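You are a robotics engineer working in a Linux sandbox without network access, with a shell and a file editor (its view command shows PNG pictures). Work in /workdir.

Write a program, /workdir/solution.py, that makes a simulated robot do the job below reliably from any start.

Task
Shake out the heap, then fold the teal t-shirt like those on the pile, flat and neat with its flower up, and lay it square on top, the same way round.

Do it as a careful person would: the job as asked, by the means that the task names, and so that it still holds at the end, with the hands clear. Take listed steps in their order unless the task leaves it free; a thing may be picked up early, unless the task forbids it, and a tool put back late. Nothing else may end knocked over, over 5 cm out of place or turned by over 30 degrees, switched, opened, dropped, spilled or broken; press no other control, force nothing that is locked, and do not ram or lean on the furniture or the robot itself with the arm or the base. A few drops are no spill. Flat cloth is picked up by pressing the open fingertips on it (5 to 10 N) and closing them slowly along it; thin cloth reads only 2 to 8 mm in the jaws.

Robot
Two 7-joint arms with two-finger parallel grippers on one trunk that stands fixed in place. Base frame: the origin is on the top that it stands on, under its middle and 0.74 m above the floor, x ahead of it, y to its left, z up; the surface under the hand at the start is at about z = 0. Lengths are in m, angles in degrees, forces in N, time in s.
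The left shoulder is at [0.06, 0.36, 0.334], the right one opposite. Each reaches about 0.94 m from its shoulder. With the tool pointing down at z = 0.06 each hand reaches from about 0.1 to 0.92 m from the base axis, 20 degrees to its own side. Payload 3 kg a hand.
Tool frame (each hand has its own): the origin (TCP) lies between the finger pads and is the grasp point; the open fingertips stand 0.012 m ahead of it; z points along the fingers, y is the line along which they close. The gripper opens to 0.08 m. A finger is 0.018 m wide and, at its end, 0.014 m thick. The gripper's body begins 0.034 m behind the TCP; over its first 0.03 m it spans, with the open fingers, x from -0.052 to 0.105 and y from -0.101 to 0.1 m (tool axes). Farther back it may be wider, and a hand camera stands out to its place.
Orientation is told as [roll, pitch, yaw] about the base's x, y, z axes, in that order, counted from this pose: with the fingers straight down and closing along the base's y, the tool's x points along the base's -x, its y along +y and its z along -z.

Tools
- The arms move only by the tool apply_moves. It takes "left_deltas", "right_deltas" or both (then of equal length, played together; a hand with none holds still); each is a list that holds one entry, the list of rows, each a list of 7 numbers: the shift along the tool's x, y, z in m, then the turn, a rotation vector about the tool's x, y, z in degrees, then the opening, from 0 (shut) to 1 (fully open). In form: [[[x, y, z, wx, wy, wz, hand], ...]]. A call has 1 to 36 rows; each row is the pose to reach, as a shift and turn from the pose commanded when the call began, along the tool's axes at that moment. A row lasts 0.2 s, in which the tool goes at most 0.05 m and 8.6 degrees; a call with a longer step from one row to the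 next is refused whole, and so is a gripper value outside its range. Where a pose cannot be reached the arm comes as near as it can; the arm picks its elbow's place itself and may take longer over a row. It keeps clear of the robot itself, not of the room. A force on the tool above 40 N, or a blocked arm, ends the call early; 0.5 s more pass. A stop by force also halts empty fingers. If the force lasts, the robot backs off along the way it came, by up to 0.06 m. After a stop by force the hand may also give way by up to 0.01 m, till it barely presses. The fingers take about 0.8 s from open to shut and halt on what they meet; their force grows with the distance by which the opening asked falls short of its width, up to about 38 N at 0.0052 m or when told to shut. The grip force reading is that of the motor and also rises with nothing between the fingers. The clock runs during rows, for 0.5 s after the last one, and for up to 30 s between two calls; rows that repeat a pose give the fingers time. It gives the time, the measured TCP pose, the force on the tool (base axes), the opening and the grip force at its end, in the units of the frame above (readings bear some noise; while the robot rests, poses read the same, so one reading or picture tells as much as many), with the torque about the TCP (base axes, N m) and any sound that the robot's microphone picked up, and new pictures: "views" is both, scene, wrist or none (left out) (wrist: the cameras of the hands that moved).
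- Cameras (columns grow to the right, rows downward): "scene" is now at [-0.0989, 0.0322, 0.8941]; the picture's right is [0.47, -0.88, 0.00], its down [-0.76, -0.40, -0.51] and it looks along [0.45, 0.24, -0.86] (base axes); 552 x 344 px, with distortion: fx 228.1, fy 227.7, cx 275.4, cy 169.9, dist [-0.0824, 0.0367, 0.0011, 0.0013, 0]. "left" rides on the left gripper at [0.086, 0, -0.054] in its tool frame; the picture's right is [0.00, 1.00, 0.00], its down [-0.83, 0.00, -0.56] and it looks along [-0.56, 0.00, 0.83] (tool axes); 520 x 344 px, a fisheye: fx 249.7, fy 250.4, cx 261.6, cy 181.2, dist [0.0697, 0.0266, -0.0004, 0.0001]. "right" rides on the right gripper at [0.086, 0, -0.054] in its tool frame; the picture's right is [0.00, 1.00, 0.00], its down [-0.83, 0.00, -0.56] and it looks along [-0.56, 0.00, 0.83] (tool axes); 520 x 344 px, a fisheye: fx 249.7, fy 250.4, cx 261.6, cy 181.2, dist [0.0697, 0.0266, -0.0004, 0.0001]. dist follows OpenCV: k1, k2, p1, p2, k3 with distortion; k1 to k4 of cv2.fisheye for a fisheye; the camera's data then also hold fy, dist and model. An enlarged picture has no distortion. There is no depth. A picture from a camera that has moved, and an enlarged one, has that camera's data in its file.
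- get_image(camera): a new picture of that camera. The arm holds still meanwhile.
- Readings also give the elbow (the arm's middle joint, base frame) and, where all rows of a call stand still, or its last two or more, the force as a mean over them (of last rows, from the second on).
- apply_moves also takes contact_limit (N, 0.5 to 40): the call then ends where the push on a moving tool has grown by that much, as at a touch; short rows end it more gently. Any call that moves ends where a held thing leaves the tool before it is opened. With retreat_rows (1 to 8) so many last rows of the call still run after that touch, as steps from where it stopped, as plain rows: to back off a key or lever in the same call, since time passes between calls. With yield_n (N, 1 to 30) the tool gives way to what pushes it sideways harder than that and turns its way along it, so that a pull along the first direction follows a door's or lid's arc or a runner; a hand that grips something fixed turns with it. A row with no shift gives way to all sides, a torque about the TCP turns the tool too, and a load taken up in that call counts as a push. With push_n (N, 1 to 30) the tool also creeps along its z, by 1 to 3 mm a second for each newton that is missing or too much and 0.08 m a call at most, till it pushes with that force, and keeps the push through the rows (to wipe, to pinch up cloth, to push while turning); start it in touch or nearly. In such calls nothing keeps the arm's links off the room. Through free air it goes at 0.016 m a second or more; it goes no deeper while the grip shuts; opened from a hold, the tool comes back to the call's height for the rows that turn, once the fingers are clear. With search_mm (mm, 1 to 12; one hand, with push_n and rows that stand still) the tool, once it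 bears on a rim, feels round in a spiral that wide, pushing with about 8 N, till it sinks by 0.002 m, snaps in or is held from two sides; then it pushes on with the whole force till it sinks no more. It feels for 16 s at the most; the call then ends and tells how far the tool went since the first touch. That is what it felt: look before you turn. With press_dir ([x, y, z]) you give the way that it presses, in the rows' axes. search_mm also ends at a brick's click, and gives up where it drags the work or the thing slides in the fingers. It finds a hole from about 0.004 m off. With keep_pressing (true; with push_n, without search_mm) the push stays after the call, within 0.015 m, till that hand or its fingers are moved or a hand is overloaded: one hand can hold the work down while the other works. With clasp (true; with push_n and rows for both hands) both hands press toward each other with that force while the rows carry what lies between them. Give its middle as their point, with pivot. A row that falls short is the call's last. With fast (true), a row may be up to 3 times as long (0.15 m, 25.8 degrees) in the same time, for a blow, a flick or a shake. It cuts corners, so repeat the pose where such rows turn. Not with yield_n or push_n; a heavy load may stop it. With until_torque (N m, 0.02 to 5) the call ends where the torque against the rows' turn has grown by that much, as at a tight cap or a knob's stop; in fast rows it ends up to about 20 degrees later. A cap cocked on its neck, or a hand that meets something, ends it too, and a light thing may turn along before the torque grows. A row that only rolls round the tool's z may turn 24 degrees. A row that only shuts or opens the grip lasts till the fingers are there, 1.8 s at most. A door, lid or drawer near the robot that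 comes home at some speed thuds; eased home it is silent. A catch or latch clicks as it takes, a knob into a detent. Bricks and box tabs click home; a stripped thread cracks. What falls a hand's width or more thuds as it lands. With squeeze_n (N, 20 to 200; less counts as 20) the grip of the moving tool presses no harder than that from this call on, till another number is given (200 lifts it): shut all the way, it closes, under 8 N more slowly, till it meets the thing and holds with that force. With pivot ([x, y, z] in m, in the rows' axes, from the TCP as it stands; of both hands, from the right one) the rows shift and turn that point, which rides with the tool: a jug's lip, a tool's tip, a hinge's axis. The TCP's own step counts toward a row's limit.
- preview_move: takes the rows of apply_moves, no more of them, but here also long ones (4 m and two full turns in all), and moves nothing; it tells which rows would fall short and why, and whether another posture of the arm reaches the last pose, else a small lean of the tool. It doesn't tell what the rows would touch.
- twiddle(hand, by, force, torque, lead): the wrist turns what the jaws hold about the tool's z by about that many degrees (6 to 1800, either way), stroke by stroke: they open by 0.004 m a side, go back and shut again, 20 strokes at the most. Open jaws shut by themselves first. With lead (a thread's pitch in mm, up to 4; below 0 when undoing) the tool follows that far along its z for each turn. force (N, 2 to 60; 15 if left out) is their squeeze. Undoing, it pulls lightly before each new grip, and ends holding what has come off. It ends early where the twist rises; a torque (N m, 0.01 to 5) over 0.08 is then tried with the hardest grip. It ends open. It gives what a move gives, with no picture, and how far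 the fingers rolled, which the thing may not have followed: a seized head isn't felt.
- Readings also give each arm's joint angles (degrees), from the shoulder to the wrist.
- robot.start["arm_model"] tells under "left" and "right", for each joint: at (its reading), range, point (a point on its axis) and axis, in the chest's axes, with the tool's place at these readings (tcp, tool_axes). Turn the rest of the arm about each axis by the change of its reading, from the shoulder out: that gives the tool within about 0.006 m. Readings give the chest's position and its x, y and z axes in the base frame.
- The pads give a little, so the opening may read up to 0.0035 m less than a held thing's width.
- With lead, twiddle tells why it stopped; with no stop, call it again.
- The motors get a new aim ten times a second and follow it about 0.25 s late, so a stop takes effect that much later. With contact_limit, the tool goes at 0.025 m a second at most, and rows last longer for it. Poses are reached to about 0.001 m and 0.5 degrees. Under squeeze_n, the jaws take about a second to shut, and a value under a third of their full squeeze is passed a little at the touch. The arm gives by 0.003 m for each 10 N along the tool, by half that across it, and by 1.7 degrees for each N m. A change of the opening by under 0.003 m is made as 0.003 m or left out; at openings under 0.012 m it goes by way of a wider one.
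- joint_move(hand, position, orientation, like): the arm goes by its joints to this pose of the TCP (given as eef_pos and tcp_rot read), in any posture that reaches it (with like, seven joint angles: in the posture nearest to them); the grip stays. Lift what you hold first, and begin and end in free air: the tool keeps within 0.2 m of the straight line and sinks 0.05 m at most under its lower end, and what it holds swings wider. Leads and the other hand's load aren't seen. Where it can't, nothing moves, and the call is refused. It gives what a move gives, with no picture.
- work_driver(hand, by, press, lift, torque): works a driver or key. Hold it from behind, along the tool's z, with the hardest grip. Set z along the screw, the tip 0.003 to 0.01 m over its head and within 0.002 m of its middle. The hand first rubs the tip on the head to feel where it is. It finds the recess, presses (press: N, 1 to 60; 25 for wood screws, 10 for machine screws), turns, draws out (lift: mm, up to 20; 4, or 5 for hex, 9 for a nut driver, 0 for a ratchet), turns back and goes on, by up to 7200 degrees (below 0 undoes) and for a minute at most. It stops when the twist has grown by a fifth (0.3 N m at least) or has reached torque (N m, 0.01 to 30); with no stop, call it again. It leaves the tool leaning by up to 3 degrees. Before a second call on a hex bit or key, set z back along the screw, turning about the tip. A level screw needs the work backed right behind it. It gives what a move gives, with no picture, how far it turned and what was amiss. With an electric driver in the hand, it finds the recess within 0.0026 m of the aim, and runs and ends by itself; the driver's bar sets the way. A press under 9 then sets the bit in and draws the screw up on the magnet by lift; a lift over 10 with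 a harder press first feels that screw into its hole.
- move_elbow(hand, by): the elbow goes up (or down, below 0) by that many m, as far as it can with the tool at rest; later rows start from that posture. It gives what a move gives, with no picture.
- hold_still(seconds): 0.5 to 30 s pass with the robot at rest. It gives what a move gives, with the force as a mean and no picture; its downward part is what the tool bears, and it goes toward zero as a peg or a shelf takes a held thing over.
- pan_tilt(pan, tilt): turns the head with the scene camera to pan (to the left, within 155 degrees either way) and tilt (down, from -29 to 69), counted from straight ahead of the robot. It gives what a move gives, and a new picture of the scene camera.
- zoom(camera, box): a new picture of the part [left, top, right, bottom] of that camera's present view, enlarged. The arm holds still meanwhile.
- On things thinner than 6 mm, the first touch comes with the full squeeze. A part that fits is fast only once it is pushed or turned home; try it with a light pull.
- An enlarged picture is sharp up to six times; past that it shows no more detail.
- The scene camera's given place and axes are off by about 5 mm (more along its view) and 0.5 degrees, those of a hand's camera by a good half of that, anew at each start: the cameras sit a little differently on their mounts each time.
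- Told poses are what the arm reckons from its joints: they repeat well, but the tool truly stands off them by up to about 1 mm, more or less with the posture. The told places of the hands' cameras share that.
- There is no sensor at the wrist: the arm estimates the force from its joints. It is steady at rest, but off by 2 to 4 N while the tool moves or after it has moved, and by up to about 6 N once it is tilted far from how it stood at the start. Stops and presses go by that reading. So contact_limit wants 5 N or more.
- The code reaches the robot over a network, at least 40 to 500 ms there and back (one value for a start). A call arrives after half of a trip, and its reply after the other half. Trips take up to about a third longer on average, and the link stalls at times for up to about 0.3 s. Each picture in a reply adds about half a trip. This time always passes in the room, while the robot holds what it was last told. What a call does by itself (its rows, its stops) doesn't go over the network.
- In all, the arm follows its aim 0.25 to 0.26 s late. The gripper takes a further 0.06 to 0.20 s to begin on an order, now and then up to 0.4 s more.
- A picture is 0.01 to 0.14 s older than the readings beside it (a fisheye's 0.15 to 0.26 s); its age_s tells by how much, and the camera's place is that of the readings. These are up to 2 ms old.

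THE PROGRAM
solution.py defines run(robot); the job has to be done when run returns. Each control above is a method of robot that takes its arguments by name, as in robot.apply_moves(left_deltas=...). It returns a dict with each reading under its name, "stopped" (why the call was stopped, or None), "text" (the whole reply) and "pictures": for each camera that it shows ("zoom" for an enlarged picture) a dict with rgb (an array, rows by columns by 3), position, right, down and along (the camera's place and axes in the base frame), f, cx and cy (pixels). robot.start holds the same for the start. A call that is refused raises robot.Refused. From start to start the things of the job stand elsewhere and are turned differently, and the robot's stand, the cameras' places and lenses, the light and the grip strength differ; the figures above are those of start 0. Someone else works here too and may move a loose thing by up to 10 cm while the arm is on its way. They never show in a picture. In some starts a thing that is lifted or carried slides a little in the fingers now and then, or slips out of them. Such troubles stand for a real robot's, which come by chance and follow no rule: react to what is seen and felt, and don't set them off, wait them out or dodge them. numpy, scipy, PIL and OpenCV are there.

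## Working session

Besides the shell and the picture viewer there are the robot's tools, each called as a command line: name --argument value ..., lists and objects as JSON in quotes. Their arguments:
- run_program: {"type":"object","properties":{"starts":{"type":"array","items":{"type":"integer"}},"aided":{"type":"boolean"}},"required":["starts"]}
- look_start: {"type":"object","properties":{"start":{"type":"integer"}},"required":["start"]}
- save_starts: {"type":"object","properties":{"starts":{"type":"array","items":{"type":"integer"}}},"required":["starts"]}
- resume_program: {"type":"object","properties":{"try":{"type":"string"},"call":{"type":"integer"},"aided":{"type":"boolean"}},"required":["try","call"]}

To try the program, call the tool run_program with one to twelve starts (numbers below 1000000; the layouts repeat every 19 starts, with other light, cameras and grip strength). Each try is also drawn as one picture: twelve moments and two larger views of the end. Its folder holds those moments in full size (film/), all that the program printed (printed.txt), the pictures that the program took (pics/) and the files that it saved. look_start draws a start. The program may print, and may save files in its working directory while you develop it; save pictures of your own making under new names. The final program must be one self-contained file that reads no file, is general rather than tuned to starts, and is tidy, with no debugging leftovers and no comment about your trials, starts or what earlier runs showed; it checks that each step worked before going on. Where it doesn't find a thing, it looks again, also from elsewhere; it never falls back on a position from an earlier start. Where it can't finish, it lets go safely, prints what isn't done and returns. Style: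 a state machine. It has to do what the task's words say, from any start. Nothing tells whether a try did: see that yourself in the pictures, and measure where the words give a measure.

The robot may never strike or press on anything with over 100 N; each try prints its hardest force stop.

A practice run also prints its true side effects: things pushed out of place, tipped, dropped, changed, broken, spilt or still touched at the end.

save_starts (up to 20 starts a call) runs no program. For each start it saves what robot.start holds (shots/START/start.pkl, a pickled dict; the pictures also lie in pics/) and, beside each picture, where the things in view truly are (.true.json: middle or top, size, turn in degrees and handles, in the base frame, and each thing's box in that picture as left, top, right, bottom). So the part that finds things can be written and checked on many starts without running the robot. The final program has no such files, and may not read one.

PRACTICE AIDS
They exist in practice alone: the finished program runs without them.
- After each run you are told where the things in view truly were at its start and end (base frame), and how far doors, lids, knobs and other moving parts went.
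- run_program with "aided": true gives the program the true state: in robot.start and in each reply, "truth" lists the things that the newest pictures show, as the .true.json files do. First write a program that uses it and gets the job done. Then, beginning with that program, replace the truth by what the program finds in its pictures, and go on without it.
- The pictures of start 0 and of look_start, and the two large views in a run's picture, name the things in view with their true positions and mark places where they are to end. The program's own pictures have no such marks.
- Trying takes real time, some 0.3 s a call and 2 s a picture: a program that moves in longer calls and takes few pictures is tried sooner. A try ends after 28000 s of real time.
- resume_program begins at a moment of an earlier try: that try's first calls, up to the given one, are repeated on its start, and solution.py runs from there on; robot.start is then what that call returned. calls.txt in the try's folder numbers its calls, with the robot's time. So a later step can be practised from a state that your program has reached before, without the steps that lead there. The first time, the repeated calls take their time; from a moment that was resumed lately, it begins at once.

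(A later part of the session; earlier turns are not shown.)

View /workdir/pics/m.png

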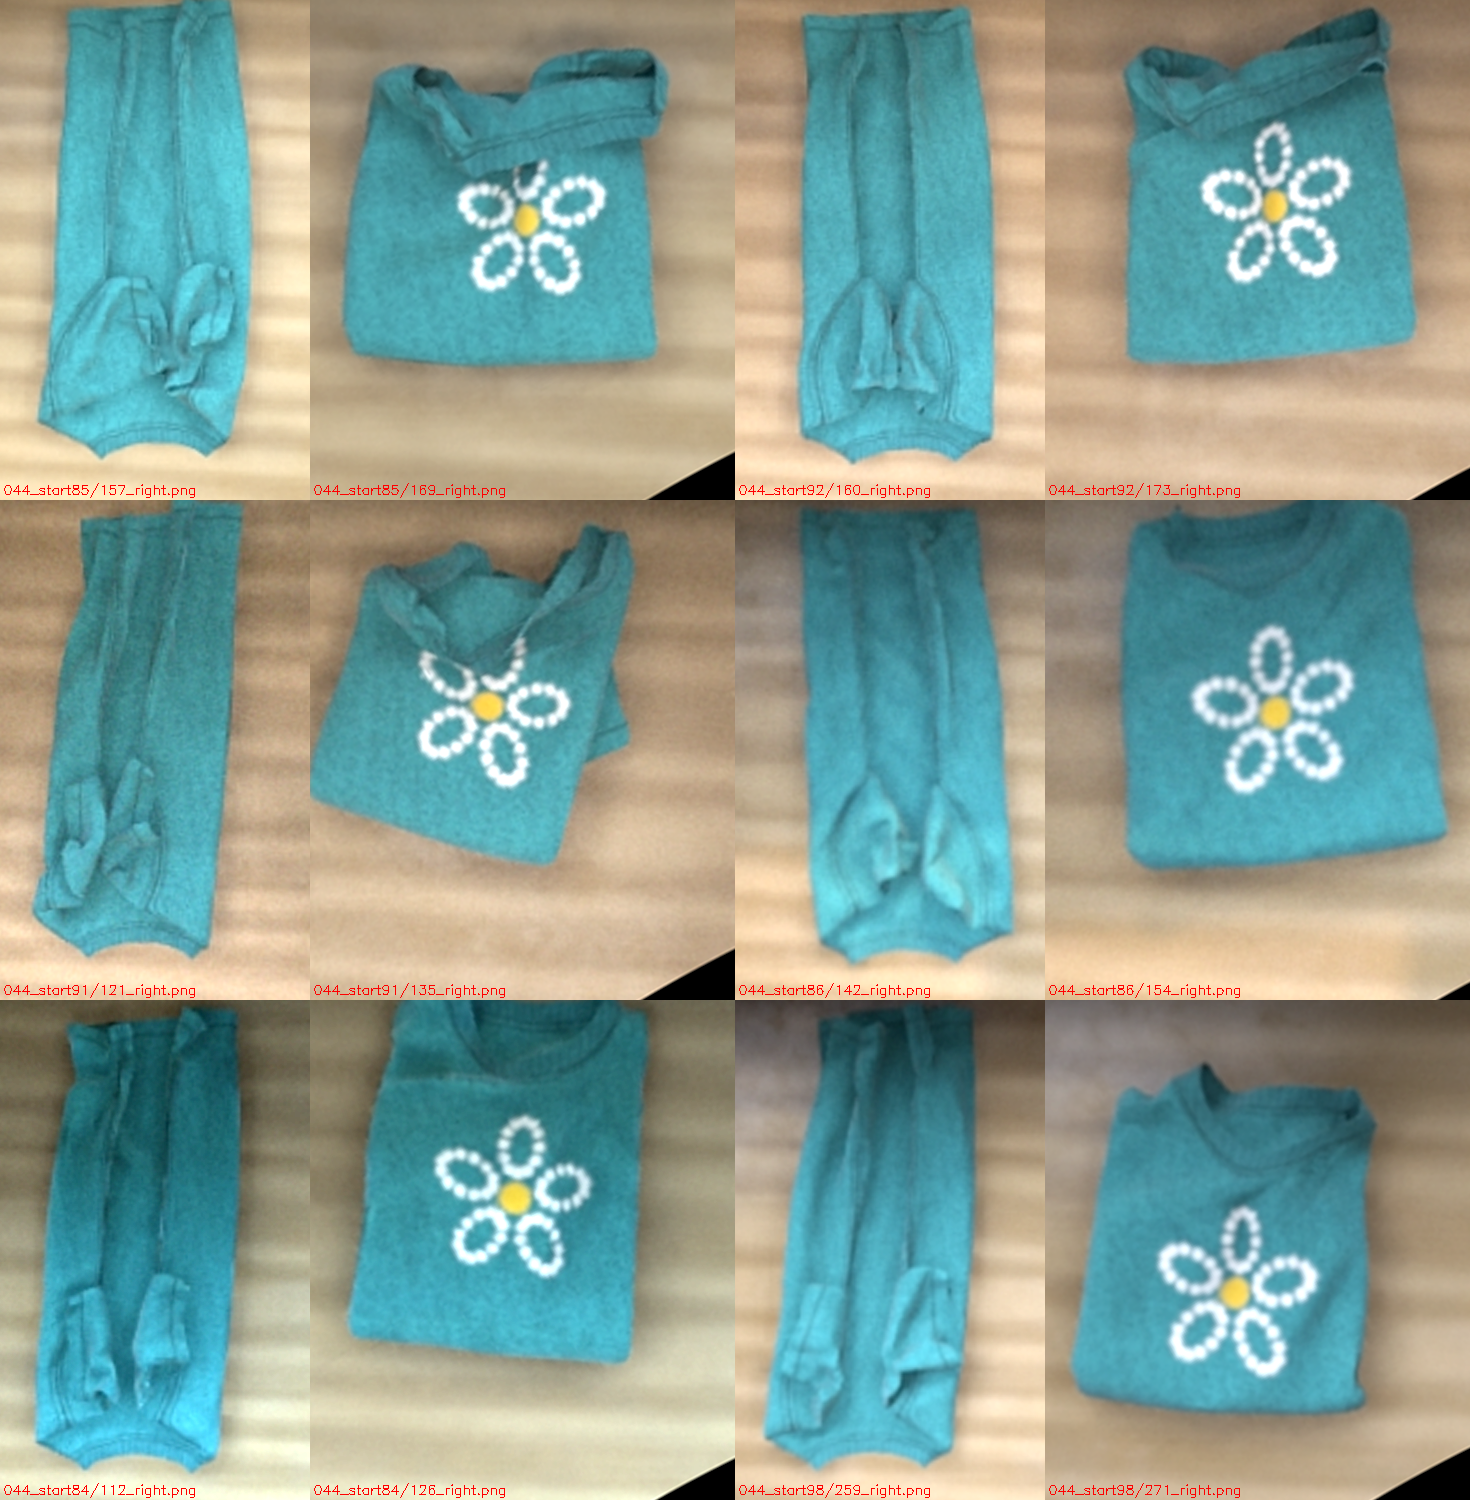

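```bash
cd /workdir; wc -l src/*.py; cat src/p1.py
```

```text
  447 src/p1.py
  334 src/p2.py
  869 src/p3.py
 1650 total
"""Shakes out a heaped t-shirt, folds it like those on the pile and lays it on top of them.

The heap is lifted and passed from hand to hand by its lowest tip until it hangs by two corners.
It is then spread by those, by its sleeves and by its hem, so that it lies flat and face down with
its collar toward the robot. Both sides are folded in, the collar end is folded over the hem, and
the packet is drawn onto the pile by a corner. Lengths are in m, angles in degrees.
"""

import itertools
import math
from dataclasses import dataclass

import cv2
import numpy as np
from scipy.spatial.distance import cdist
from scipy.spatial.transform import Rotation

HANDS = ("left", "right")
SIDE = {"left": 1.0, "right": -1.0}
OTHER = {"left": "right", "right": "left"}
AHEAD, ACROSS, UP = np.eye(3)
TOOL_DOWN = np.diag([-1.0, 1.0, -1.0])
JAW = 0.08
FINGERTIP = 0.012
HAND_CAMERA = np.array([0.086, 0.0, -0.054])


class Trouble(Exception):
    """A step did not work out."""


# ---------------------------------------------------------------- geometry

def unit(v):
    v = np.asarray(v, float)
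    return v / (np.linalg.norm(v) + 1e-12)


def heading(deg):
    return np.array([math.cos(math.radians(deg)), math.sin(math.radians(deg))])


def angle_of(v):
    return math.degrees(math.atan2(v[1], v[0]))


def wrap(deg):
    return (deg + 180.0) % 360.0 - 180.0


def left_of(v):
    return np.array([-v[1], v[0]])


def at(xy, z):
    return np.array([xy[0], xy[1], z], float)


def turn(axis, deg):
    return Rotation.from_rotvec(unit(axis) * math.radians(deg)).as_matrix()


def turned(v, deg):
    return v * math.cos(math.radians(deg)) + left_of(v) * math.sin(math.radians(deg))


def blend(a, b, share):
    return a @ Rotation.from_rotvec(share * Rotation.from_matrix(a.T @ b).as_rotvec()).as_matrix()


def down(yaw=0.0, tilt=0.0):
    """Fingers down, closing across the heading yaw; a tilt points them toward the camera's side."""
    return turn(UP, yaw) @ TOOL_DOWN @ turn(ACROSS, tilt)


def leaning(yaw, lean):
    """Fingers down, the wrist leaning over by the level vector lean."""
    return turn(at(left_of(lean), 0.0), np.linalg.norm(lean)) @ down(yaw)


def level(azimuth, rise):
    """Fingers about level and side by side, the camera on top."""
    z = at(heading(azimuth) * math.cos(math.radians(rise)), math.sin(math.radians(rise)))
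    y = unit(np.cross(z, UP))
    return np.column_stack([np.cross(y, z), y, z])


def yaw_of(axes):
    return wrap(angle_of(axes[:, 1]) - 90.0)


def tip_height(axes, opening=0.0):
    """How high the grasp point stands when the fingertips touch."""
    return -FINGERTIP * axes[2, 2] + 0.009 * abs(axes[2, 0]) + (0.01 + opening / 2) * abs(axes[2, 1])


@dataclass
class Frame:
    """A place and a direction on the table, with a length along it and a width across."""

    origin: np.ndarray
    along: np.ndarray
    length: float = 0.0
    width: float = 0.0

    def point(self, u, v=0.0):
        return self.origin + u * self.along + v * left_of(self.along)

    def middle(self):
        return self.point(self.length / 2)

    def moved(self, pivot, to, spin):
        """The rectangle once its point pivot has gone to a place and it has turned about that."""
        return Frame(to + turned(self.origin - pivot, spin), turned(self.along, spin), self.length, self.width)

    def local(self, points):
        d = np.asarray(points)[..., :2] - self.origin
        return d @ self.along, d @ left_of(self.along)

    def corners(self, margin=0.0):
        half = self.width / 2 + margin
        ends = -margin, self.length + margin
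        return np.array([self.point(ends[i], s * half) for i, s in ((0, 1), (0, -1), (1, -1), (1, 1))])

    def outside(self, points):
        """How far the points lie outside the rectangle."""
        u, v = self.local(points)
        return np.hypot(np.maximum(np.abs(u - self.length / 2) - self.length / 2, 0),
                        np.maximum(np.abs(v) - self.width / 2, 0))


# ---------------------------------------------------------------- cameras

def project(pic, points):
    d = np.asarray(points, float) - pic["position"]
    x, y, z = d @ pic["right"], d @ pic["down"], d @ pic["along"]
    k = pic.get("dist")
    if pic.get("model") == "fisheye":
        r = np.hypot(x, y) + 1e-12
        a = np.arctan2(r, z)
        a2 = np.minimum(a * a, 3.0)
        s = a * (1 + a2 * (k[0] + a2 * (k[1] + a2 * (k[2] + a2 * k[3])))) / r
        u, v = x * s, y * s
    else:
        z = np.maximum(z, 1e-3)
        u, v = x / z, y / z
        if k is not None:
            r2 = np.minimum(u * u + v * v, 2.5)
            s = 1 + r2 * (k[0] + r2 * (k[1] + r2 * k[4]))
            u, v = (u * s + 2 * k[2] * u * v + k[3] * (r2 + 2 * u * u),
                    v * s + k[2] * (r2 + 2 * v * v) + 2 * k[3] * u * v)
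    return np.stack([pic["f"] * u + pic["cx"], pic.get("fy", pic["f"]) * v + pic["cy"]], -1)


def rays(pic, pixels):
    pixels = np.asarray(pixels, float).reshape(-1, 1, 2)
    lens = np.array([[pic["f"], 0, pic["cx"]], [0, pic.get("fy", pic["f"]), pic["cy"]], [0, 0, 1.0]])
    k = None if pic.get("dist") is None else np.asarray(pic["dist"], float)
    undo = cv2.fisheye.undistortPoints if pic.get("model") == "fisheye" else cv2.undistortPoints
    n = undo(pixels, lens, k).reshape(-1, 2)
    d = n[:, :1] * pic["right"] + n[:, 1:] * pic["down"] + pic["along"]
    return d / np.linalg.norm(d, axis=1, keepdims=True)


def on_plane(pic, pixels, point, normal=UP):
    d = rays(pic, pixels)
    return pic["position"] + d * (((point - pic["position"]) @ normal) / (d @ normal))[:, None]


def crossing(origins, directions):
    """The point nearest to some rays, and by how much the worst of them misses it."""
    across = [np.eye(3) - np.outer(d, d) for d in directions]
    p = np.linalg.solve(sum(across) + 1e-9 * np.eye(3), sum(a @ o for a, o in zip(across, origins)))
    return p, max(np.linalg.norm(a @ (p - o)) for a, o in zip(across, origins))


def sample(image, pixels):
    u, v = np.rint(pixels[..., 0]).astype(int), np.rint(pixels[..., 1]).astype(int)
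    inside = (u >= 0) & (v >= 0) & (u < image.shape[1]) & (v < image.shape[0])
    return np.where(inside, image[v.clip(0, image.shape[0] - 1), u.clip(0, image.shape[1] - 1)], 0)


def disc(radius):
    return cv2.getStructuringElement(cv2.MORPH_ELLIPSE, (2 * radius + 1,) * 2)


def teal(rgb):
    r, g, b = cv2.split(cv2.GaussianBlur(rgb.astype(np.float32), (0, 0), 0.8))
    cyan = np.minimum(g, b)
    mask = (r < 0.72 * g - 2) & (r < 0.78 * b - 2) & (b < 1.5 * g) & (g < 1.5 * b)
    mask |= (cyan > 240) & (r < cyan - 30)
    return cv2.morphologyEx(mask.astype(np.uint8), cv2.MORPH_OPEN, np.ones((2, 2), np.uint8))


def outlines(mask):
    mask = cv2.morphologyEx(mask, cv2.MORPH_CLOSE, disc(2))
    found, _ = cv2.findContours(mask, cv2.RETR_EXTERNAL, cv2.CHAIN_APPROX_NONE)
    return sorted((c[:, 0] for c in found), key=lambda c: -cv2.contourArea(c))


def filled(outline, shape):
    return cv2.fillPoly(np.zeros(shape[:2], np.uint8), [outline], 1)


def printed(pic, outline):
    """The pixels inside an outline that are much redder than the cloth: the flower."""
    inside = cv2.erode(filled(outline, pic["rgb"].shape), disc(3)) > 0
    red, green = (pic["rgb"][..., i].astype(np.float32) for i in (0, 1))
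    if not inside.any():
        return np.zeros((0, 2))
    bright = red > max(1.7 * np.median(red[inside]), 0.6 * np.median(green[inside]))
    return np.argwhere(inside & bright & (red > 0.75 * green))[:, ::-1].astype(float)


# ---------------------------------------------------------------- the table and what lies on it

def table_edges(views):
    """The far and the left edge of the top, each None if unseen: the lines where its warm colour ends."""
    xs, ys = np.arange(0.2, 1.2, 0.005), np.arange(-0.35, 1.2, 0.005)
    grid = np.stack(np.meshgrid(xs, ys, [0.0], indexing="ij"), -1)[:, :, 0]
    middle = np.ix_(xs < 0.55, ys < 0.3)
    drops = np.zeros((2, len(xs), len(ys)))
    for pic in views:
        colour = np.log(cv2.GaussianBlur(pic["rgb"].astype(np.float32), (0, 0), 0.8) + 4)
        pixels = project(pic, grid)
        seen = sample(np.ones(colour.shape[:2]), pixels) > 0
        warmth = sample(colour[..., 0] + colour[..., 1] - 2 * colour[..., 2], pixels)
        if seen[middle].mean() < 0.3:
            continue
        wood = np.median(warmth[middle][seen[middle]])
        for axis in (0, 1):
            before, after = (np.mean([np.roll(warmth, s * k, axis) for k in (1, 2, 3, 4)], 0) for s in (1, -1))
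            valid = np.roll(seen, 4, axis) & np.roll(seen, -4, axis) & (before > wood - 0.25)
            drops[axis] = np.maximum(drops[axis], np.clip(before - after - 0.1, 0, 0.2) * valid)

    def strongest(drop, places):
        score = np.convolve(drop, [1, 2, 3, 2, 1], "same") * (places > 0.45) * (places < 1.15)
        return float(places[np.argmax(score)]) if score.max() > 0.18 else None

    far = strongest(drops[0][:, ys < 0.35].mean(1), xs)
    return far, far and strongest(drops[1][xs < far].mean(0), ys)


class Patch:
    """A piece of teal cloth that lies at about the height z, as one picture shows it."""

    def __init__(self, pic, outline, z):
        self.pic, self.outline, self.z = pic, outline, z
        self.edge = on_plane(pic, outline, z * UP)[:, :2]
        moments = cv2.moments(self.edge.astype(np.float32))
        self.area = moments["m00"]
        self.centre = np.array([moments["m10"], moments["m01"]]) / max(self.area, 1e-9)
        self.mask = filled(outline, pic["rgb"].shape)
        self.whole = bool((outline > 1).all() and (outline < np.array(self.mask.shape[::-1]) - 2).all())
        self.flower_pixels = printed(pic, outline)
        self.flower_area = self.area * len(self.flower_pixels) / self.mask.sum()

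    def flower(self):
        """The middle of the flower, if all of it shows."""
        if self.flower_area < 0.0008:
            return None
        return on_plane(self.pic, self.flower_pixels, self.z * UP)[:, :2].mean(0)

    def flowers(self):
        """For each flower that shows whole: its middle, the heading of one of its five petals, and how round it is."""
        points = on_plane(self.pic, self.flower_pixels, self.z * UP)[:, :2] if len(self.flower_pixels) else []
        found, share = [], self.flower_area / max(len(points), 1)
        while len(points) * share > 0.0006:
            middle = points[np.argmax((cdist(points[::5], points) < 0.045).sum(1)) * 5]
            for _ in range(4):
                near = np.linalg.norm(points - middle, axis=1) < 0.055
                middle = points[near].mean(0)
            offsets = (points[near] - middle) @ [1, 1j]
            petals = np.sum(np.abs(offsets) ** 3 * np.exp(5j * np.angle(offsets))) / np.sum(np.abs(offsets) ** 3)
            spin = np.angle(petals, deg=True) / 5
            sizes = np.bincount(np.rint((np.angle(offsets, deg=True) - spin) / 72).astype(int) % 5, minlength=5)
            if near.sum() * share > 0.0006 and abs(petals) > 0.15 and sizes.min() > 0.55 * sizes.max():
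                found.append((middle, spin, math.sqrt(np.divide(*np.linalg.eigvalsh(np.cov(points[near].T))))))
            points = points[~near]
        return found

    def covers(self, points):
        points = np.asarray(points)
        return sample(self.mask, project(self.pic, np.insert(points, 2, self.z, axis=-1))) > 0

    def inward(self, point, reach=0.05):
        """The direction from a point of the edge into the cloth."""
        grid = np.mgrid[-1:1.01:0.1, -1:1.01:0.1].reshape(2, -1).T * reach
        grid = grid[np.hypot(*grid.T) <= reach]
        inside = grid[self.covers(point + grid)]
        return unit(inside.mean(0) if len(inside) else self.centre - point)

    def thickest(self):
        """The point that lies farthest from the edge."""
        depth = cv2.distanceTransform(self.mask, cv2.DIST_L2, 3)
        return on_plane(self.pic, np.unravel_index(np.argmax(depth), depth.shape)[::-1], self.z * UP)[0, :2]

    def box(self, toward):
        """The smallest rectangle round the cloth, along the side nearest to the direction toward."""
        angle = cv2.minAreaRect(self.edge.astype(np.float32))[2]
        return self.box_along(max((heading(angle + k) for k in (0, 90, 180, 270)), key=lambda d: d @ toward))

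    def box_along(self, along):
        u, v = self.edge @ along, self.edge @ left_of(along)
        return Frame(u.min() * along + (v.min() + v.max()) / 2 * left_of(along), along, np.ptp(u), np.ptp(v))

    def sides(self, frame, u):
        """Where the cloth ends on the right and on the left at u along the frame."""
        us, vs = frame.local(self.edge)
        near = vs[np.abs(us - u) < 0.005]
        return (near.min(), near.max()) if len(near) else (0.0, 0.0)

    def end(self, frame, v):
        """Where the cloth begins along the frame at v across it."""
        us, vs = frame.local(self.edge)
        near = us[np.abs(vs - v) < 0.005]
        return near.min() if len(near) else np.nan

    def seam(self, frame):
        """How plainly a dark seam runs along the edge where the frame begins."""
        vs, us = np.arange(-0.1, 0.101, 0.02), np.arange(0.002, 0.027, 0.002)
        ends = np.polyfit(vs, [self.end(frame, v) for v in vs], 4)
        vs = np.arange(-0.1, 0.1, 0.004)
        points = frame.point((np.polyval(ends, vs)[:, None] + us)[..., None], vs[:, None, None])
        pixels = project(self.pic, np.insert(points, 2, self.z, axis=-1)).astype(np.float32)
        green = cv2.remap(self.pic["rgb"][..., 1].astype(np.float32), pixels[..., 0], pixels[..., 1], cv2.INTER_LINEAR)
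        cuts = np.log(green + 4).reshape(5, -1, len(us)).mean(1)
        return np.median((np.minimum(cuts[:, :-4], cuts[:, 4:]) - cuts[:, 2:-2]).max(1))


def patches(pic, z, bounds, skip=None):
    """The pieces of teal cloth within the bounds, the largest first; skip is a rectangle to leave out."""
    mask = teal(pic["rgb"])
    where = np.argwhere(mask)
    if len(where):
        place = on_plane(pic, where[:, ::-1], z * UP)
        wrong = (bounds.outside(place) > 0) | ((place - pic["position"]) @ pic["along"] < 0)
        if skip is not None:
            wrong |= skip.outside(place) < 0.02
        mask[tuple(where[wrong].T)] = 0
    found = [Patch(pic, c, z) for c in outlines(mask)[:5] if cv2.contourArea(c) > 20]
    return sorted((p for p in found if p.area > 0.001), key=lambda p: -p.area)


def flower_height(patch, pic, bounds):
    """How high a patch's flower lies, by a second picture from one side; 0 if that does not show it."""
    for other in patches(pic, patch.z, bounds):
        if other.flowers() and np.linalg.norm(other.flower() - patch.flower()) < 0.05:
            origins = [p.pic["position"] for p in (patch, other)]
            point, miss = crossing(origins, [unit(at(p.flower(), p.z) - o) for p, o in zip((patch, other), origins)])
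            if miss < 0.004:
                return point[2]
    return 0.0


def as_folded(patch):
    """The frame of a folded shirt from its fold to its collar, if the patch is one with its flower up."""
    flower = patch.flower()
    if flower is None or not patch.whole:
        return None
    box = patch.box(AHEAD[:2])
    box = patch.box(box.middle() - flower)
    square = patch.area > 0.84 * box.length * box.width
    sized = 0.17 < box.length < 0.28 and 0.13 < box.width < 0.24
    if not (square and sized and abs(box.local(flower)[1]) < 0.025):
        return None
    us, vs = np.linspace(0.02, box.length - 0.04, 12), np.linspace(-0.05, 0.05, 6)
    sides = np.polyfit(us, [np.mean(patch.sides(box, u)) for u in us], 1)[0]
    fold = np.polyfit(vs, [patch.end(box, v) for v in vs], 1)[0]
    return patch.box_along(unit(box.along + (0.7 * sides - 0.3 * fold) * left_of(box.along)))


def as_body(patch, toward, reach):
    """The frame of a shirt from the middle of its hem, if it lies open for so far that way from the hem."""
    frame = Frame(patch.centre, unit(toward))
    steps = np.arange(0.05, reach, 0.01)
    slope = offset = 0.0
    for _ in range(4):
        frame = Frame(frame.point(0, offset), unit(frame.along + np.clip(slope, -0.3, 0.3) * left_of(frame.along)))
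        hem = np.array([patch.end(frame, v) for v in np.arange(-0.1, 0.101, 0.02)])
        if np.isnan(hem).any():
            return None
        frame.origin = frame.point(np.median(hem))
        sides = np.array([patch.sides(frame, u) for u in steps])
        slope, offset = np.polyfit(steps, sides.mean(1), 1)
    widths = sides[:, 1] - sides[:, 0]
    frame.width, frame.length = np.median(widths), frame.local(patch.edge)[0].max()
    straight = np.abs(hem - np.polyval(np.polyfit(range(len(hem)), hem, 1), range(len(hem)))).max() < 0.015
    even = 0.25 < widths.min() and widths.max() < 0.36 and np.ptp(widths) < 0.06
    return frame if straight and even and np.ptp(hem) < 0.06 else None


def open_hem(patch):
    """The frame of a shirt from its hem, whichever way that lies, if it lies open."""
    frames = [frame for way in range(0, 360, 30) if (frame := as_body(patch, heading(way), 0.16))]
    frame = max(frames, key=patch.seam, default=None)
    return frame if frame and patch.seam(frame) > 0.028 else None


# ---------------------------------------------------------------- hanging cloth

def hanging_outline(pic, grip):
    """The outline of the teal patch that lies most along the plumb line under the grip."""
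    plumb = project(pic, grip - np.linspace(0.03, 0.4, 38)[:, None] * UP)
    best, most = None, 0
    for c in outlines(teal(pic["rgb"]))[:4]:
        if cv2.contourArea(c) > 400:
            score = sample(cv2.dilate(filled(c, pic["rgb"].shape), disc(12)), plumb).sum()
            if score > most:
                best, most = c, score
    return best


def low_tips(pic, outline, grip):
    """Rays to the downward tips of a hanging outline, the lowest first."""
    z = on_plane(pic, outline, grip, unit((grip - pic["position"]) * [1, 1, 0]))[:, 2]
    around = np.min([np.roll(z, k) for k in range(-18, 19)], axis=0)
    tips = [i for i in np.argsort(z) if z[i] <= around[i] and z[i] < z.min() + 0.06]
    return [rays(pic, outline[(np.abs(outline - outline[i]).max(1) < 12) & (z < z[i] + 0.002)].mean(0))[0]
            for i in tips[:4]]


def lowest_tip(scene, a, b, grip):
    """The middle of the cloth just over the lowest tip that hangs from the grip, from two hand views."""
    edges = [hanging_outline(p, grip) for p in (scene, a, b)]
    if any(e is None for e in edges):
        return None
    masks = [filled(e, p["rgb"].shape) for e, p in zip(edges, (scene, a, b))]
    loose = cv2.dilate(masks[0], disc(10))
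    found = []
    for i, ray_a in enumerate(low_tips(a, edges[1], grip)):
        for j, ray_b in enumerate(low_tips(b, edges[2], grip)):
            p, gap = crossing([a["position"], b["position"]], [ray_a, ray_b])
            off = np.linalg.norm((p - grip)[:2])
            unseen = 1 - sample(loose, project(scene, p))
            if gap < 0.012 and off < 0.16:
                found.append((p[2] + 4 * gap + 0.004 * (i + j) + max(0, off - 0.1) + 0.03 * unseen, p))
    if not found:
        return None
    tip = middle = min(found, key=lambda f: f[0])[1]
    grid = np.mgrid[-0.03:0.0301:0.002, -0.03:0.0301:0.002].reshape(2, -1).T
    grid = grid[np.hypot(*grid.T) < 0.03]
    for rise in (0.008, 0.015, 0.022):
        cut = np.column_stack([middle[:2] + grid * (0.4 + 25 * rise), np.full(len(grid), tip[2] + rise)])
        inside = (sample(masks[1], project(a, cut)) > 0) & (sample(masks[2], project(b, cut)) > 0)
        middle = cut[inside].mean(0) if inside.any() else at(middle, tip[2] + rise)
    return middle
```

```bash
cd /workdir; cat src/p2.py
```

```text
# ---------------------------------------------------------------- the arms and the room

# Balls round an upright arm: link, then ahead of its base, toward the other arm, up, and radius.
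HULL = np.array([
    (0, 0, 0, 0.05, 0.09), (0, 0, 0, 0.15, 0.07), (1, 0, 0, 0.24, 0.06), (1, 0, -0.07, 0.334, 0.062),
    (2, 0, 0.07, 0.334, 0.062), (2, 0, 0, 0.45, 0.06), (2, 0, 0, 0.52, 0.06), (3, 0, 0, 0.58, 0.058),
    (3, 0.082, 0.055, 0.65, 0.058), (4, 0.082, -0.055, 0.65, 0.058), (4, 0, 0, 0.73, 0.06),
    (5, 0, 0, 0.81, 0.058), (5, 0, 0.045, 0.86, 0.05), (5, 0, 0.08, 0.91, 0.035), (5, 0, 0.09, 0.97, 0.035),
    (5, 0, 0.075, 1.034, 0.052), (6, 0, 0, 1.034, 0.05), (6, -0.088, 0, 0.995, 0.05),
    (6, -0.088, 0, 1.05, 0.05), (7, -0.088, 0, 1.11, 0.047), (7, -0.088, 0.075, 1.175, 0.031),
    (7, -0.088, -0.075, 1.175, 0.031), (7, -0.088, 0.028, 1.173, 0.033), (7, -0.088, -0.028, 1.173, 0.033),
    (7, -0.002, 0, 1.18, 0.025), (7, 0.008, 0, 1.191, 0.009)]
    + [(7, -0.088 + x, y, 1.191, 0.009) for x in (-0.017, 0.017) for y in (-0.092, 0.092)]
    + [(7, -0.12, y, 1.178, 0.02) for y in (-0.02, 0.02)])
LINK, RADIUS = HULL[:, 0].astype(int), HULL[:, 4]
TRUNK, WRIST = LINK <= 2, HULL[:, 3] > 0.95
FOOT = 0.075
MAST = np.array([(0.04, 0, 0.0, 0.045)] + [(-0.02 - 0.1 * z, 0, z, 0.035) for z in np.arange(0.05, 0.9, 0.08)])


def gap(a, radii_a, b, radii_b):
    """The least room between two sets of balls."""
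    distance = np.linalg.norm(a[..., :, None, :] - b[..., None, :, :], axis=-1)
    return (distance - radii_a[:, None] - radii_b).min((-2, -1))


def crowding(room, plenty):
    """The cost of having less room than plenty; having none is out of the question."""
    return np.where(room < 0, math.inf, 600 * np.maximum(plenty - room, 0))


class Arm:
    """A kinematic model of one arm that works on many postures at once."""

    def __init__(self, start, hand):
        model = start["arm_model"][hand]
        chest, axes = np.array(start["chest position"]), np.array(start["chest axes"])
        self.zero = np.array(model["at"], float)
        self.low, self.high = np.array(model["range"], float).T
        self.points = chest + np.array(model["point"]) @ axes
        self.spins = np.array([unit(a) for a in np.array(model["axis"]) @ axes])
        self.cross = [np.cross(np.eye(3), a) for a in self.spins]
        self.tcp, self.tool = chest + np.array(model["tcp"]) @ axes, (np.array(model["tool_axes"]) @ axes).T
        self.shoulder, self.side = self.points[0, :2], SIDE[hand]
        turns, shifts = self.links(np.zeros((1, 7)))
        upright = HULL[:, 1:4] * [1, -self.side, 1] + at(self.shoulder, 0.0)
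        self.hull = np.einsum("bji,bj->bi", turns[0, LINK], upright - shifts[0, LINK])

    def links(self, q):
        angles = np.radians(q - self.zero)[..., None, None]
        turns, shifts = [np.tile(np.eye(3), (len(q), 1, 1))], [np.zeros((len(q), 3))]
        for i, k in enumerate(self.cross):
            pivot = turns[-1] @ self.points[i] + shifts[-1]
            turns.append(turns[-1] @ (np.eye(3) + np.sin(angles[:, i]) * k + (1 - np.cos(angles[:, i])) * (k @ k)))
            shifts.append(pivot - turns[-1] @ self.points[i])
        return np.stack(turns, 1), np.stack(shifts, 1)

    def tool_at(self, q):
        turns, shifts = self.links(q)
        return list(zip(turns[:, 7] @ self.tcp + shifts[:, 7], turns[:, 7] @ self.tool))

    def upright(self, place, axes):
        """The posture with the elbow on top that reaches a pose."""
        azimuth = -self.side * angle_of(place[:2] - self.shoulder)
        return self.solve(np.array([[azimuth, -25.0, 0.0, 140.0, 0.0, 65.0, azimuth]]), place[None], axes[None], 20)[0][0]

    def balls(self, q):
        turns, shifts = self.links(q)
        return np.einsum("nbij,bj->nbi", turns[:, LINK], self.hull) + shifts[:, LINK]

    def solve(self, q, places, axes, rounds=5):
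        """The postures nearest to q that reach the poses, and by how much they fall short."""
        for left in range(rounds, -1, -1):
            turns, shifts = self.links(q)
            tcp = turns[:, 7] @ self.tcp + shifts[:, 7]
            twist = Rotation.from_matrix(axes @ (turns[:, 7] @ self.tool).transpose(0, 2, 1)).as_rotvec()
            error = np.hstack([places - tcp, 0.3 * twist])
            if left == 0 or np.abs(error).max() < 0.001:
                return q, np.linalg.norm(error, axis=1)
            spins = np.einsum("nkij,kj->nki", turns[:, :7], self.spins)
            pivots = np.einsum("nkij,kj->nki", turns[:, :7], self.points) + shifts[:, :7]
            jacobian = np.concatenate([np.cross(spins, tcp[:, None] - pivots), 0.3 * spins], -1)
            for _ in range(2):
                square = jacobian.transpose(0, 2, 1) @ jacobian + 1e-4 * np.eye(6)
                step = np.degrees(jacobian @ np.linalg.solve(square, error[..., None]))[..., 0]
                jacobian[((q <= self.low + 1) & (step < 0)) | ((q >= self.high - 1) & (step > 0))] = 0
            step *= np.minimum(1, 20 / (np.abs(step).max(1, keepdims=True) + 1e-9))
            q = np.clip(q + step, self.low + 1, self.high - 1)


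@dataclass
class Room:
    """What the arms have to keep off: walls at the far and the left edge, a sill, the top, the pile.

    Until they are measured, the walls are taken to stand as near as the home poses allow.
    """

    far: float = 0.6
    left: float = 0.54
    pile: Frame = None
    pile_top: float = 0.0

    def bounds(self):
        return Frame(np.array([-0.12, self.left - 0.8]), AHEAD[:2], self.far + 0.12, 1.6)

    def to_far_wall(self, balls):
        x, z = balls[..., 0], balls[..., 2]
        sill = np.hypot(np.maximum(self.far - 0.055 - x, 0), np.maximum(np.abs(z - 0.171) - 0.016, 0))
        return (np.minimum(self.far - x, sill) - RADIUS).min(-1)

    def to_left_wall(self, balls):
        return (self.left - balls[..., 1] - RADIUS).min(-1)

    def to_ground(self, balls):
        room = balls[..., 2]
        if self.pile:
            room = np.minimum(room, np.hypot(self.pile.outside(balls), np.maximum(room - self.pile_top, 0)))
        return (room - RADIUS)[..., ~TRUNK].min(-1)


class Rig:
    """The two arms: tracks their poses, vets ways for them and turns those into rows.

    A way is a list of (place, axes, opening) in the base frame, where None or a missing entry
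    keeps the value before; the hands pass the points of their ways in step.
    """

    def __init__(self, robot):
        self.robot = robot
        self.now = robot.start
        self.room = Room()
        self.arms = {h: Arm(robot.start, h) for h in HANDS}
        self.pose = {h: self.measured(h) for h in HANDS}
        self.grip = {h: 1.0 if self.width(h) > 0.015 else 0.0 for h in HANDS}

    def measured(self, hand):
        rotation = Rotation.from_euler("xyz", self.now[hand + "_tcp_rot"], degrees=True).as_matrix()
        return np.array(self.now[hand + "_eef_pos"], float), rotation @ TOOL_DOWN

    def place(self, hand):
        return self.pose[hand][0].copy()

    def axes(self, hand):
        return self.pose[hand][1]

    def joints(self, hand):
        return np.array(self.now[hand + "_joint angles"], float)

    def width(self, hand):
        return self.now[hand + "_gripper_width"]

    def holds(self, hand):
        return self.grip[hand] == 0.0 and self.width(hand) > 0.0008

    def call(self, tool, **options):
        try:
            reply = getattr(self.robot, tool)(**options)
        except self.robot.Refused as refusal:
            raise Trouble(f"{tool} was refused ({refusal})") from refusal
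        if "left_eef_pos" in reply:
            self.now = reply
        return reply

    def picture(self, camera):
        return self.call("get_image", camera=camera)["pictures"][camera]

    def head_view(self, pan, tilt):
        return self.call("pan_tilt", pan=float(pan), tilt=float(tilt))["pictures"]["scene"]

    def close_view(self):
        return self.call("zoom", camera="scene", box=[76, 0, 476, 280])["pictures"]["zoom"]

    def knots(self, hand, way, count):
        knots = [(*self.pose[hand], self.grip[hand])]
        for point in list(way) + [()] * (count - len(way)):
            knots.append(tuple(o if n is None else n for o, n in zip(knots[-1], (*point, None, None, None))))
        return knots

    def rehearse(self, offers):
        """For each hand and each of its ways: the hull along it, the room that it has, and its strain."""
        count = max(len(way) for ways in offers.values() for way in ways)
        tracks, steps = {}, np.ones(count)
        for hand in HANDS:
            knots = [self.knots(hand, way, count) for way in offers.get(hand, [[]])]
            places, axes = (np.array([[k[i] for k in way] for way in knots], float) for i in (0, 1))
            spins = Rotation.from_matrix((axes[:, :-1].swapaxes(2, 3) @ axes[:, 1:]).reshape(-1, 3, 3))
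            spins = spins.as_rotvec().reshape(len(knots), count, 3)
            tracks[hand] = places, axes, spins
            steps = np.max([steps, np.linalg.norm(np.diff(places, axis=1), axis=2).max(0) / 0.06,
                            np.linalg.norm(spins, axis=2).max(0) / 0.35], 0)
        results = {}
        for hand, (places, axes, spins) in tracks.items():
            arm, q = self.arms[hand], np.tile(self.joints(hand), (len(places), 1))
            postures, misses = [q], []
            for i, n in enumerate(np.ceil(steps).astype(int)):
                for s in np.arange(1, n + 1) / n:
                    q, miss = arm.solve(q, (1 - s) * places[:, i] + s * places[:, i + 1],
                                        axes[:, i] @ Rotation.from_rotvec(s * spins[:, i]).as_matrix())
                    postures.append(q)
                    misses.append(miss)
            q = np.stack(postures, 1)
            balls = arm.balls(q.reshape(-1, 7)).reshape(len(q), -1, len(HULL), 3)
            rooms = np.array([self.room.to_far_wall(balls) - 0.015, self.room.to_left_wall(balls) - 0.025,
                              gap(balls[:, :, WRIST], RADIUS[WRIST], balls[:, :, TRUNK], RADIUS[TRUNK]) - 0.02,
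                              gap(balls[:, :, ~TRUNK], RADIUS[~TRUNK], MAST[:, :3], MAST[:, 3]) - 0.005,
                              3 * self.room.to_ground(balls) - 0.015])
            lacking = np.minimum(rooms[..., :1] - 0.002, 0)
            travel = np.minimum(q - arm.low, arm.high - q)[:, 1:].min((1, 2))
            whirl, wrist = np.abs(np.diff(q, axis=1)).max((1, 2)), q[:, 1:, 5].min(1)
            strain = (2 * np.maximum(12 - travel, 0) + 60 * (travel < 2) + np.maximum(whirl - 30, 0)
                      + 0.25 * np.maximum(15 - wrist, 0) ** 2 + crowding(0.05 - 15 * np.max(misses, 0), 0.02))
            results[hand] = balls, (rooms - lacking)[..., 1:].min((0, 2)), strain
        return results

    def choose(self, offers, most_strain=math.inf):
        """Of the (cost, way) offered for each hand, the cheapest ways that leave room; None if there are none."""
        results = self.rehearse({h: [way for _, way in o] for h, o in offers.items()})
        picks, costs, hulls = [], [], []
        for hand, (balls, room, strain) in results.items():
            cost = np.zeros(1)
            if hand in offers:
                cost = np.array([c for c, _ in offers[hand]]) + strain + crowding(room, 0.02)
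                cost[strain > most_strain] = math.inf
            picks.append([i for i in np.argsort(cost)[:120] if cost[i] < math.inf])
            costs.append(cost[picks[-1]])
            hulls.append(balls[picks[-1]])
        if not all(picks):
            return None
        left, right = hulls
        wanted = min(0.018, gap(left[0, 0], RADIUS, right[0, 0], RADIUS) - 0.004)
        costs, extra, seen = costs[0][:, None] + costs[1], 0.0, set()
        while (costs + extra).min() < math.inf:
            i, j = np.unravel_index(np.argmin(costs + extra), costs.shape)
            moment = 1 + np.argmin(gap(left[i, 1:], RADIUS, right[j, 1:], RADIUS))
            if moment in seen:
                return {h: offers[h][pick[k]][1] for h, pick, k in zip(HANDS, picks, (i, j)) if h in offers}
            seen.add(moment)
            rooms = np.array([gap(hull, RADIUS, right[:, moment], RADIUS) for hull in left[:, moment]])
            extra = np.maximum(extra, crowding(rooms - wanted, 0.037))
        return None

    def safe(self, ways):
        results = self.rehearse({h: [way] for h, way in ways.items()})
        between = gap(results["left"][0][0], RADIUS, results["right"][0][0], RADIUS)
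        return between.min() > min(0.01, between[0] - 0.006) and all(results[h][1][0] > -0.015 for h in ways)

    def rows(self, ways, speed, ease):
        """The poses along the ways, one for each row, with gentler ends for a greater ease."""
        count = max(len(way) for way in ways.values())
        knots = {h: self.knots(h, way, count) for h, way in ways.items()}
        spins = {h: [Rotation.from_matrix(a[1].T @ b[1]).as_rotvec() for a, b in zip(k, k[1:])] for h, k in knots.items()}
        times = np.cumsum([0.0] + [
            max(max(0.2, np.linalg.norm(np.subtract(k[i + 1][0], k[i][0])) / (0.2 * speed),
                    np.linalg.norm(spins[h][i]) / (0.2 * max(0.72, 2.9 * speed))) for h, k in knots.items())
            for i in range(count)])
        steps = math.ceil(times[-1])
        paths = {h: [] for h in ways}
        for t in np.cumsum(np.convolve(np.full(steps, times[-1] / steps), np.full(ease, 1 / ease))):
            i = min(int(np.searchsorted(times, t, "right")) - 1, count - 1)
            s = min(1.0, (t - times[i]) / (times[i + 1] - times[i]))
            for h, k in knots.items():
                paths[h].append((np.add(k[i][0], s * np.subtract(k[i + 1][0], k[i][0])),
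                                 k[i][1] @ Rotation.from_rotvec(s * spins[h][i]).as_matrix(), k[i + 1][2]))
        return paths

    def play(self, paths, **options):
        """Runs equally long lists of poses, one a row, and checks that the hands arrive with their loads."""
        loaded = [h for h, path in paths.items() if self.holds(h) and path[-1][2] == 0.0]
        pressed = "push_n" in options
        while all(paths.values()):
            rows = {}
            for hand, path in paths.items():
                p0, r0 = self.pose[hand]
                rows[hand + "_deltas"] = [[
                    [*map(float, r0.T @ (p - p0)), *map(float, Rotation.from_matrix(r0.T @ r).as_rotvec(degrees=True)),
                     float(opening)] for p, r, opening in path[:36]]]
            stopped = self.call("apply_moves", **rows, **options)["stopped"]
            off = np.array([[np.linalg.norm(self.measured(h)[0] - p) for p, _, _ in path[:36]] for h, path in paths.items()])
            last = off.shape[1] - 1 if pressed or off[:, -1].max() < 0.015 else int(np.argmin(off.sum(0)))
            for (hand, path), miss in zip(paths.items(), off[:, last]):
                p, r, self.grip[hand] = path[last]
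                self.pose[hand] = self.measured(hand) if stopped or pressed or miss > 0.008 else (p, r)
            if stopped:
                raise Trouble(f"a move was stopped ({stopped})")
            if off[:, last].max() > 0.03 and not pressed:
                raise Trouble("a hand did not get to its place")
            if not all(self.holds(h) for h in loaded):
                raise Trouble("the shirt slipped out of the fingers")
            paths = {h: path[last + 1:] for h, path in paths.items()}

    def move(self, ways, speed=0.245, ease=2, rest=0, **options):
        if not self.safe(ways):
            raise Trouble("there is no room for a move")
        if speed > 0.245:
            options["fast"] = True
        self.play({h: p + p[-1:] * rest for h, p in self.rows(ways, speed, ease).items()}, **options)

    def set_jaws(self, hands, opening):
        self.play({h: [(*self.pose[h], opening / JAW)] for h in hands})

    def clear_swing(self, hand, goal):
        """Whether an arm has room to go by its joints to a posture."""
        postures = np.linspace(self.joints(hand), goal, 16)
        balls, other = self.arms[hand].balls(postures), self.arms[OTHER[hand]].balls(self.joints(OTHER[hand])[None])
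        rooms = np.array([self.room.to_far_wall(balls) - 0.03, self.room.to_left_wall(balls) - 0.03,
                          self.room.to_ground(balls) - 0.01, gap(balls, RADIUS, other, RADIUS) - 0.025,
                          [p[2] - 0.12 for p, _ in self.arms[hand].tool_at(postures)]])
        return bool((rooms > np.minimum(rooms[:, :1] - 0.002, 0)).all())

    def swing(self, hand, place, axes):
        """Brings an arm by its joints to the upright posture for a pose, if there is room; tells whether it is there."""
        goal = self.arms[hand].upright(place, axes)
        if np.abs(goal - self.joints(hand)).max() < 15 and np.linalg.norm(place - self.place(hand)) < 0.01:
            return True
        if not self.clear_swing(hand, goal):
            return False
        angles = Rotation.from_matrix(axes @ TOOL_DOWN).as_euler("xyz", degrees=True)
        reply = self.call("joint_move", hand=hand, position=place.tolist(), orientation=angles.tolist(), like=goal.tolist())
        self.pose[hand] = self.measured(hand)
        if reply["stopped"]:
            raise Trouble(f"a swing was stopped ({reply['stopped']})")
        return True

    def raise_elbows(self, hands, beyond=12):
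        """Brings wandered elbows back to the top with the tools at rest; tells whether any was moved."""
        raised = False
        for hand in hands:
            goal = self.arms[hand].upright(*self.pose[hand])
            if np.abs(goal - self.joints(hand)).max() > beyond and self.clear_swing(hand, goal):
                self.call("move_elbow", hand=hand, by=0.3)
                raised = True
        return raised
```

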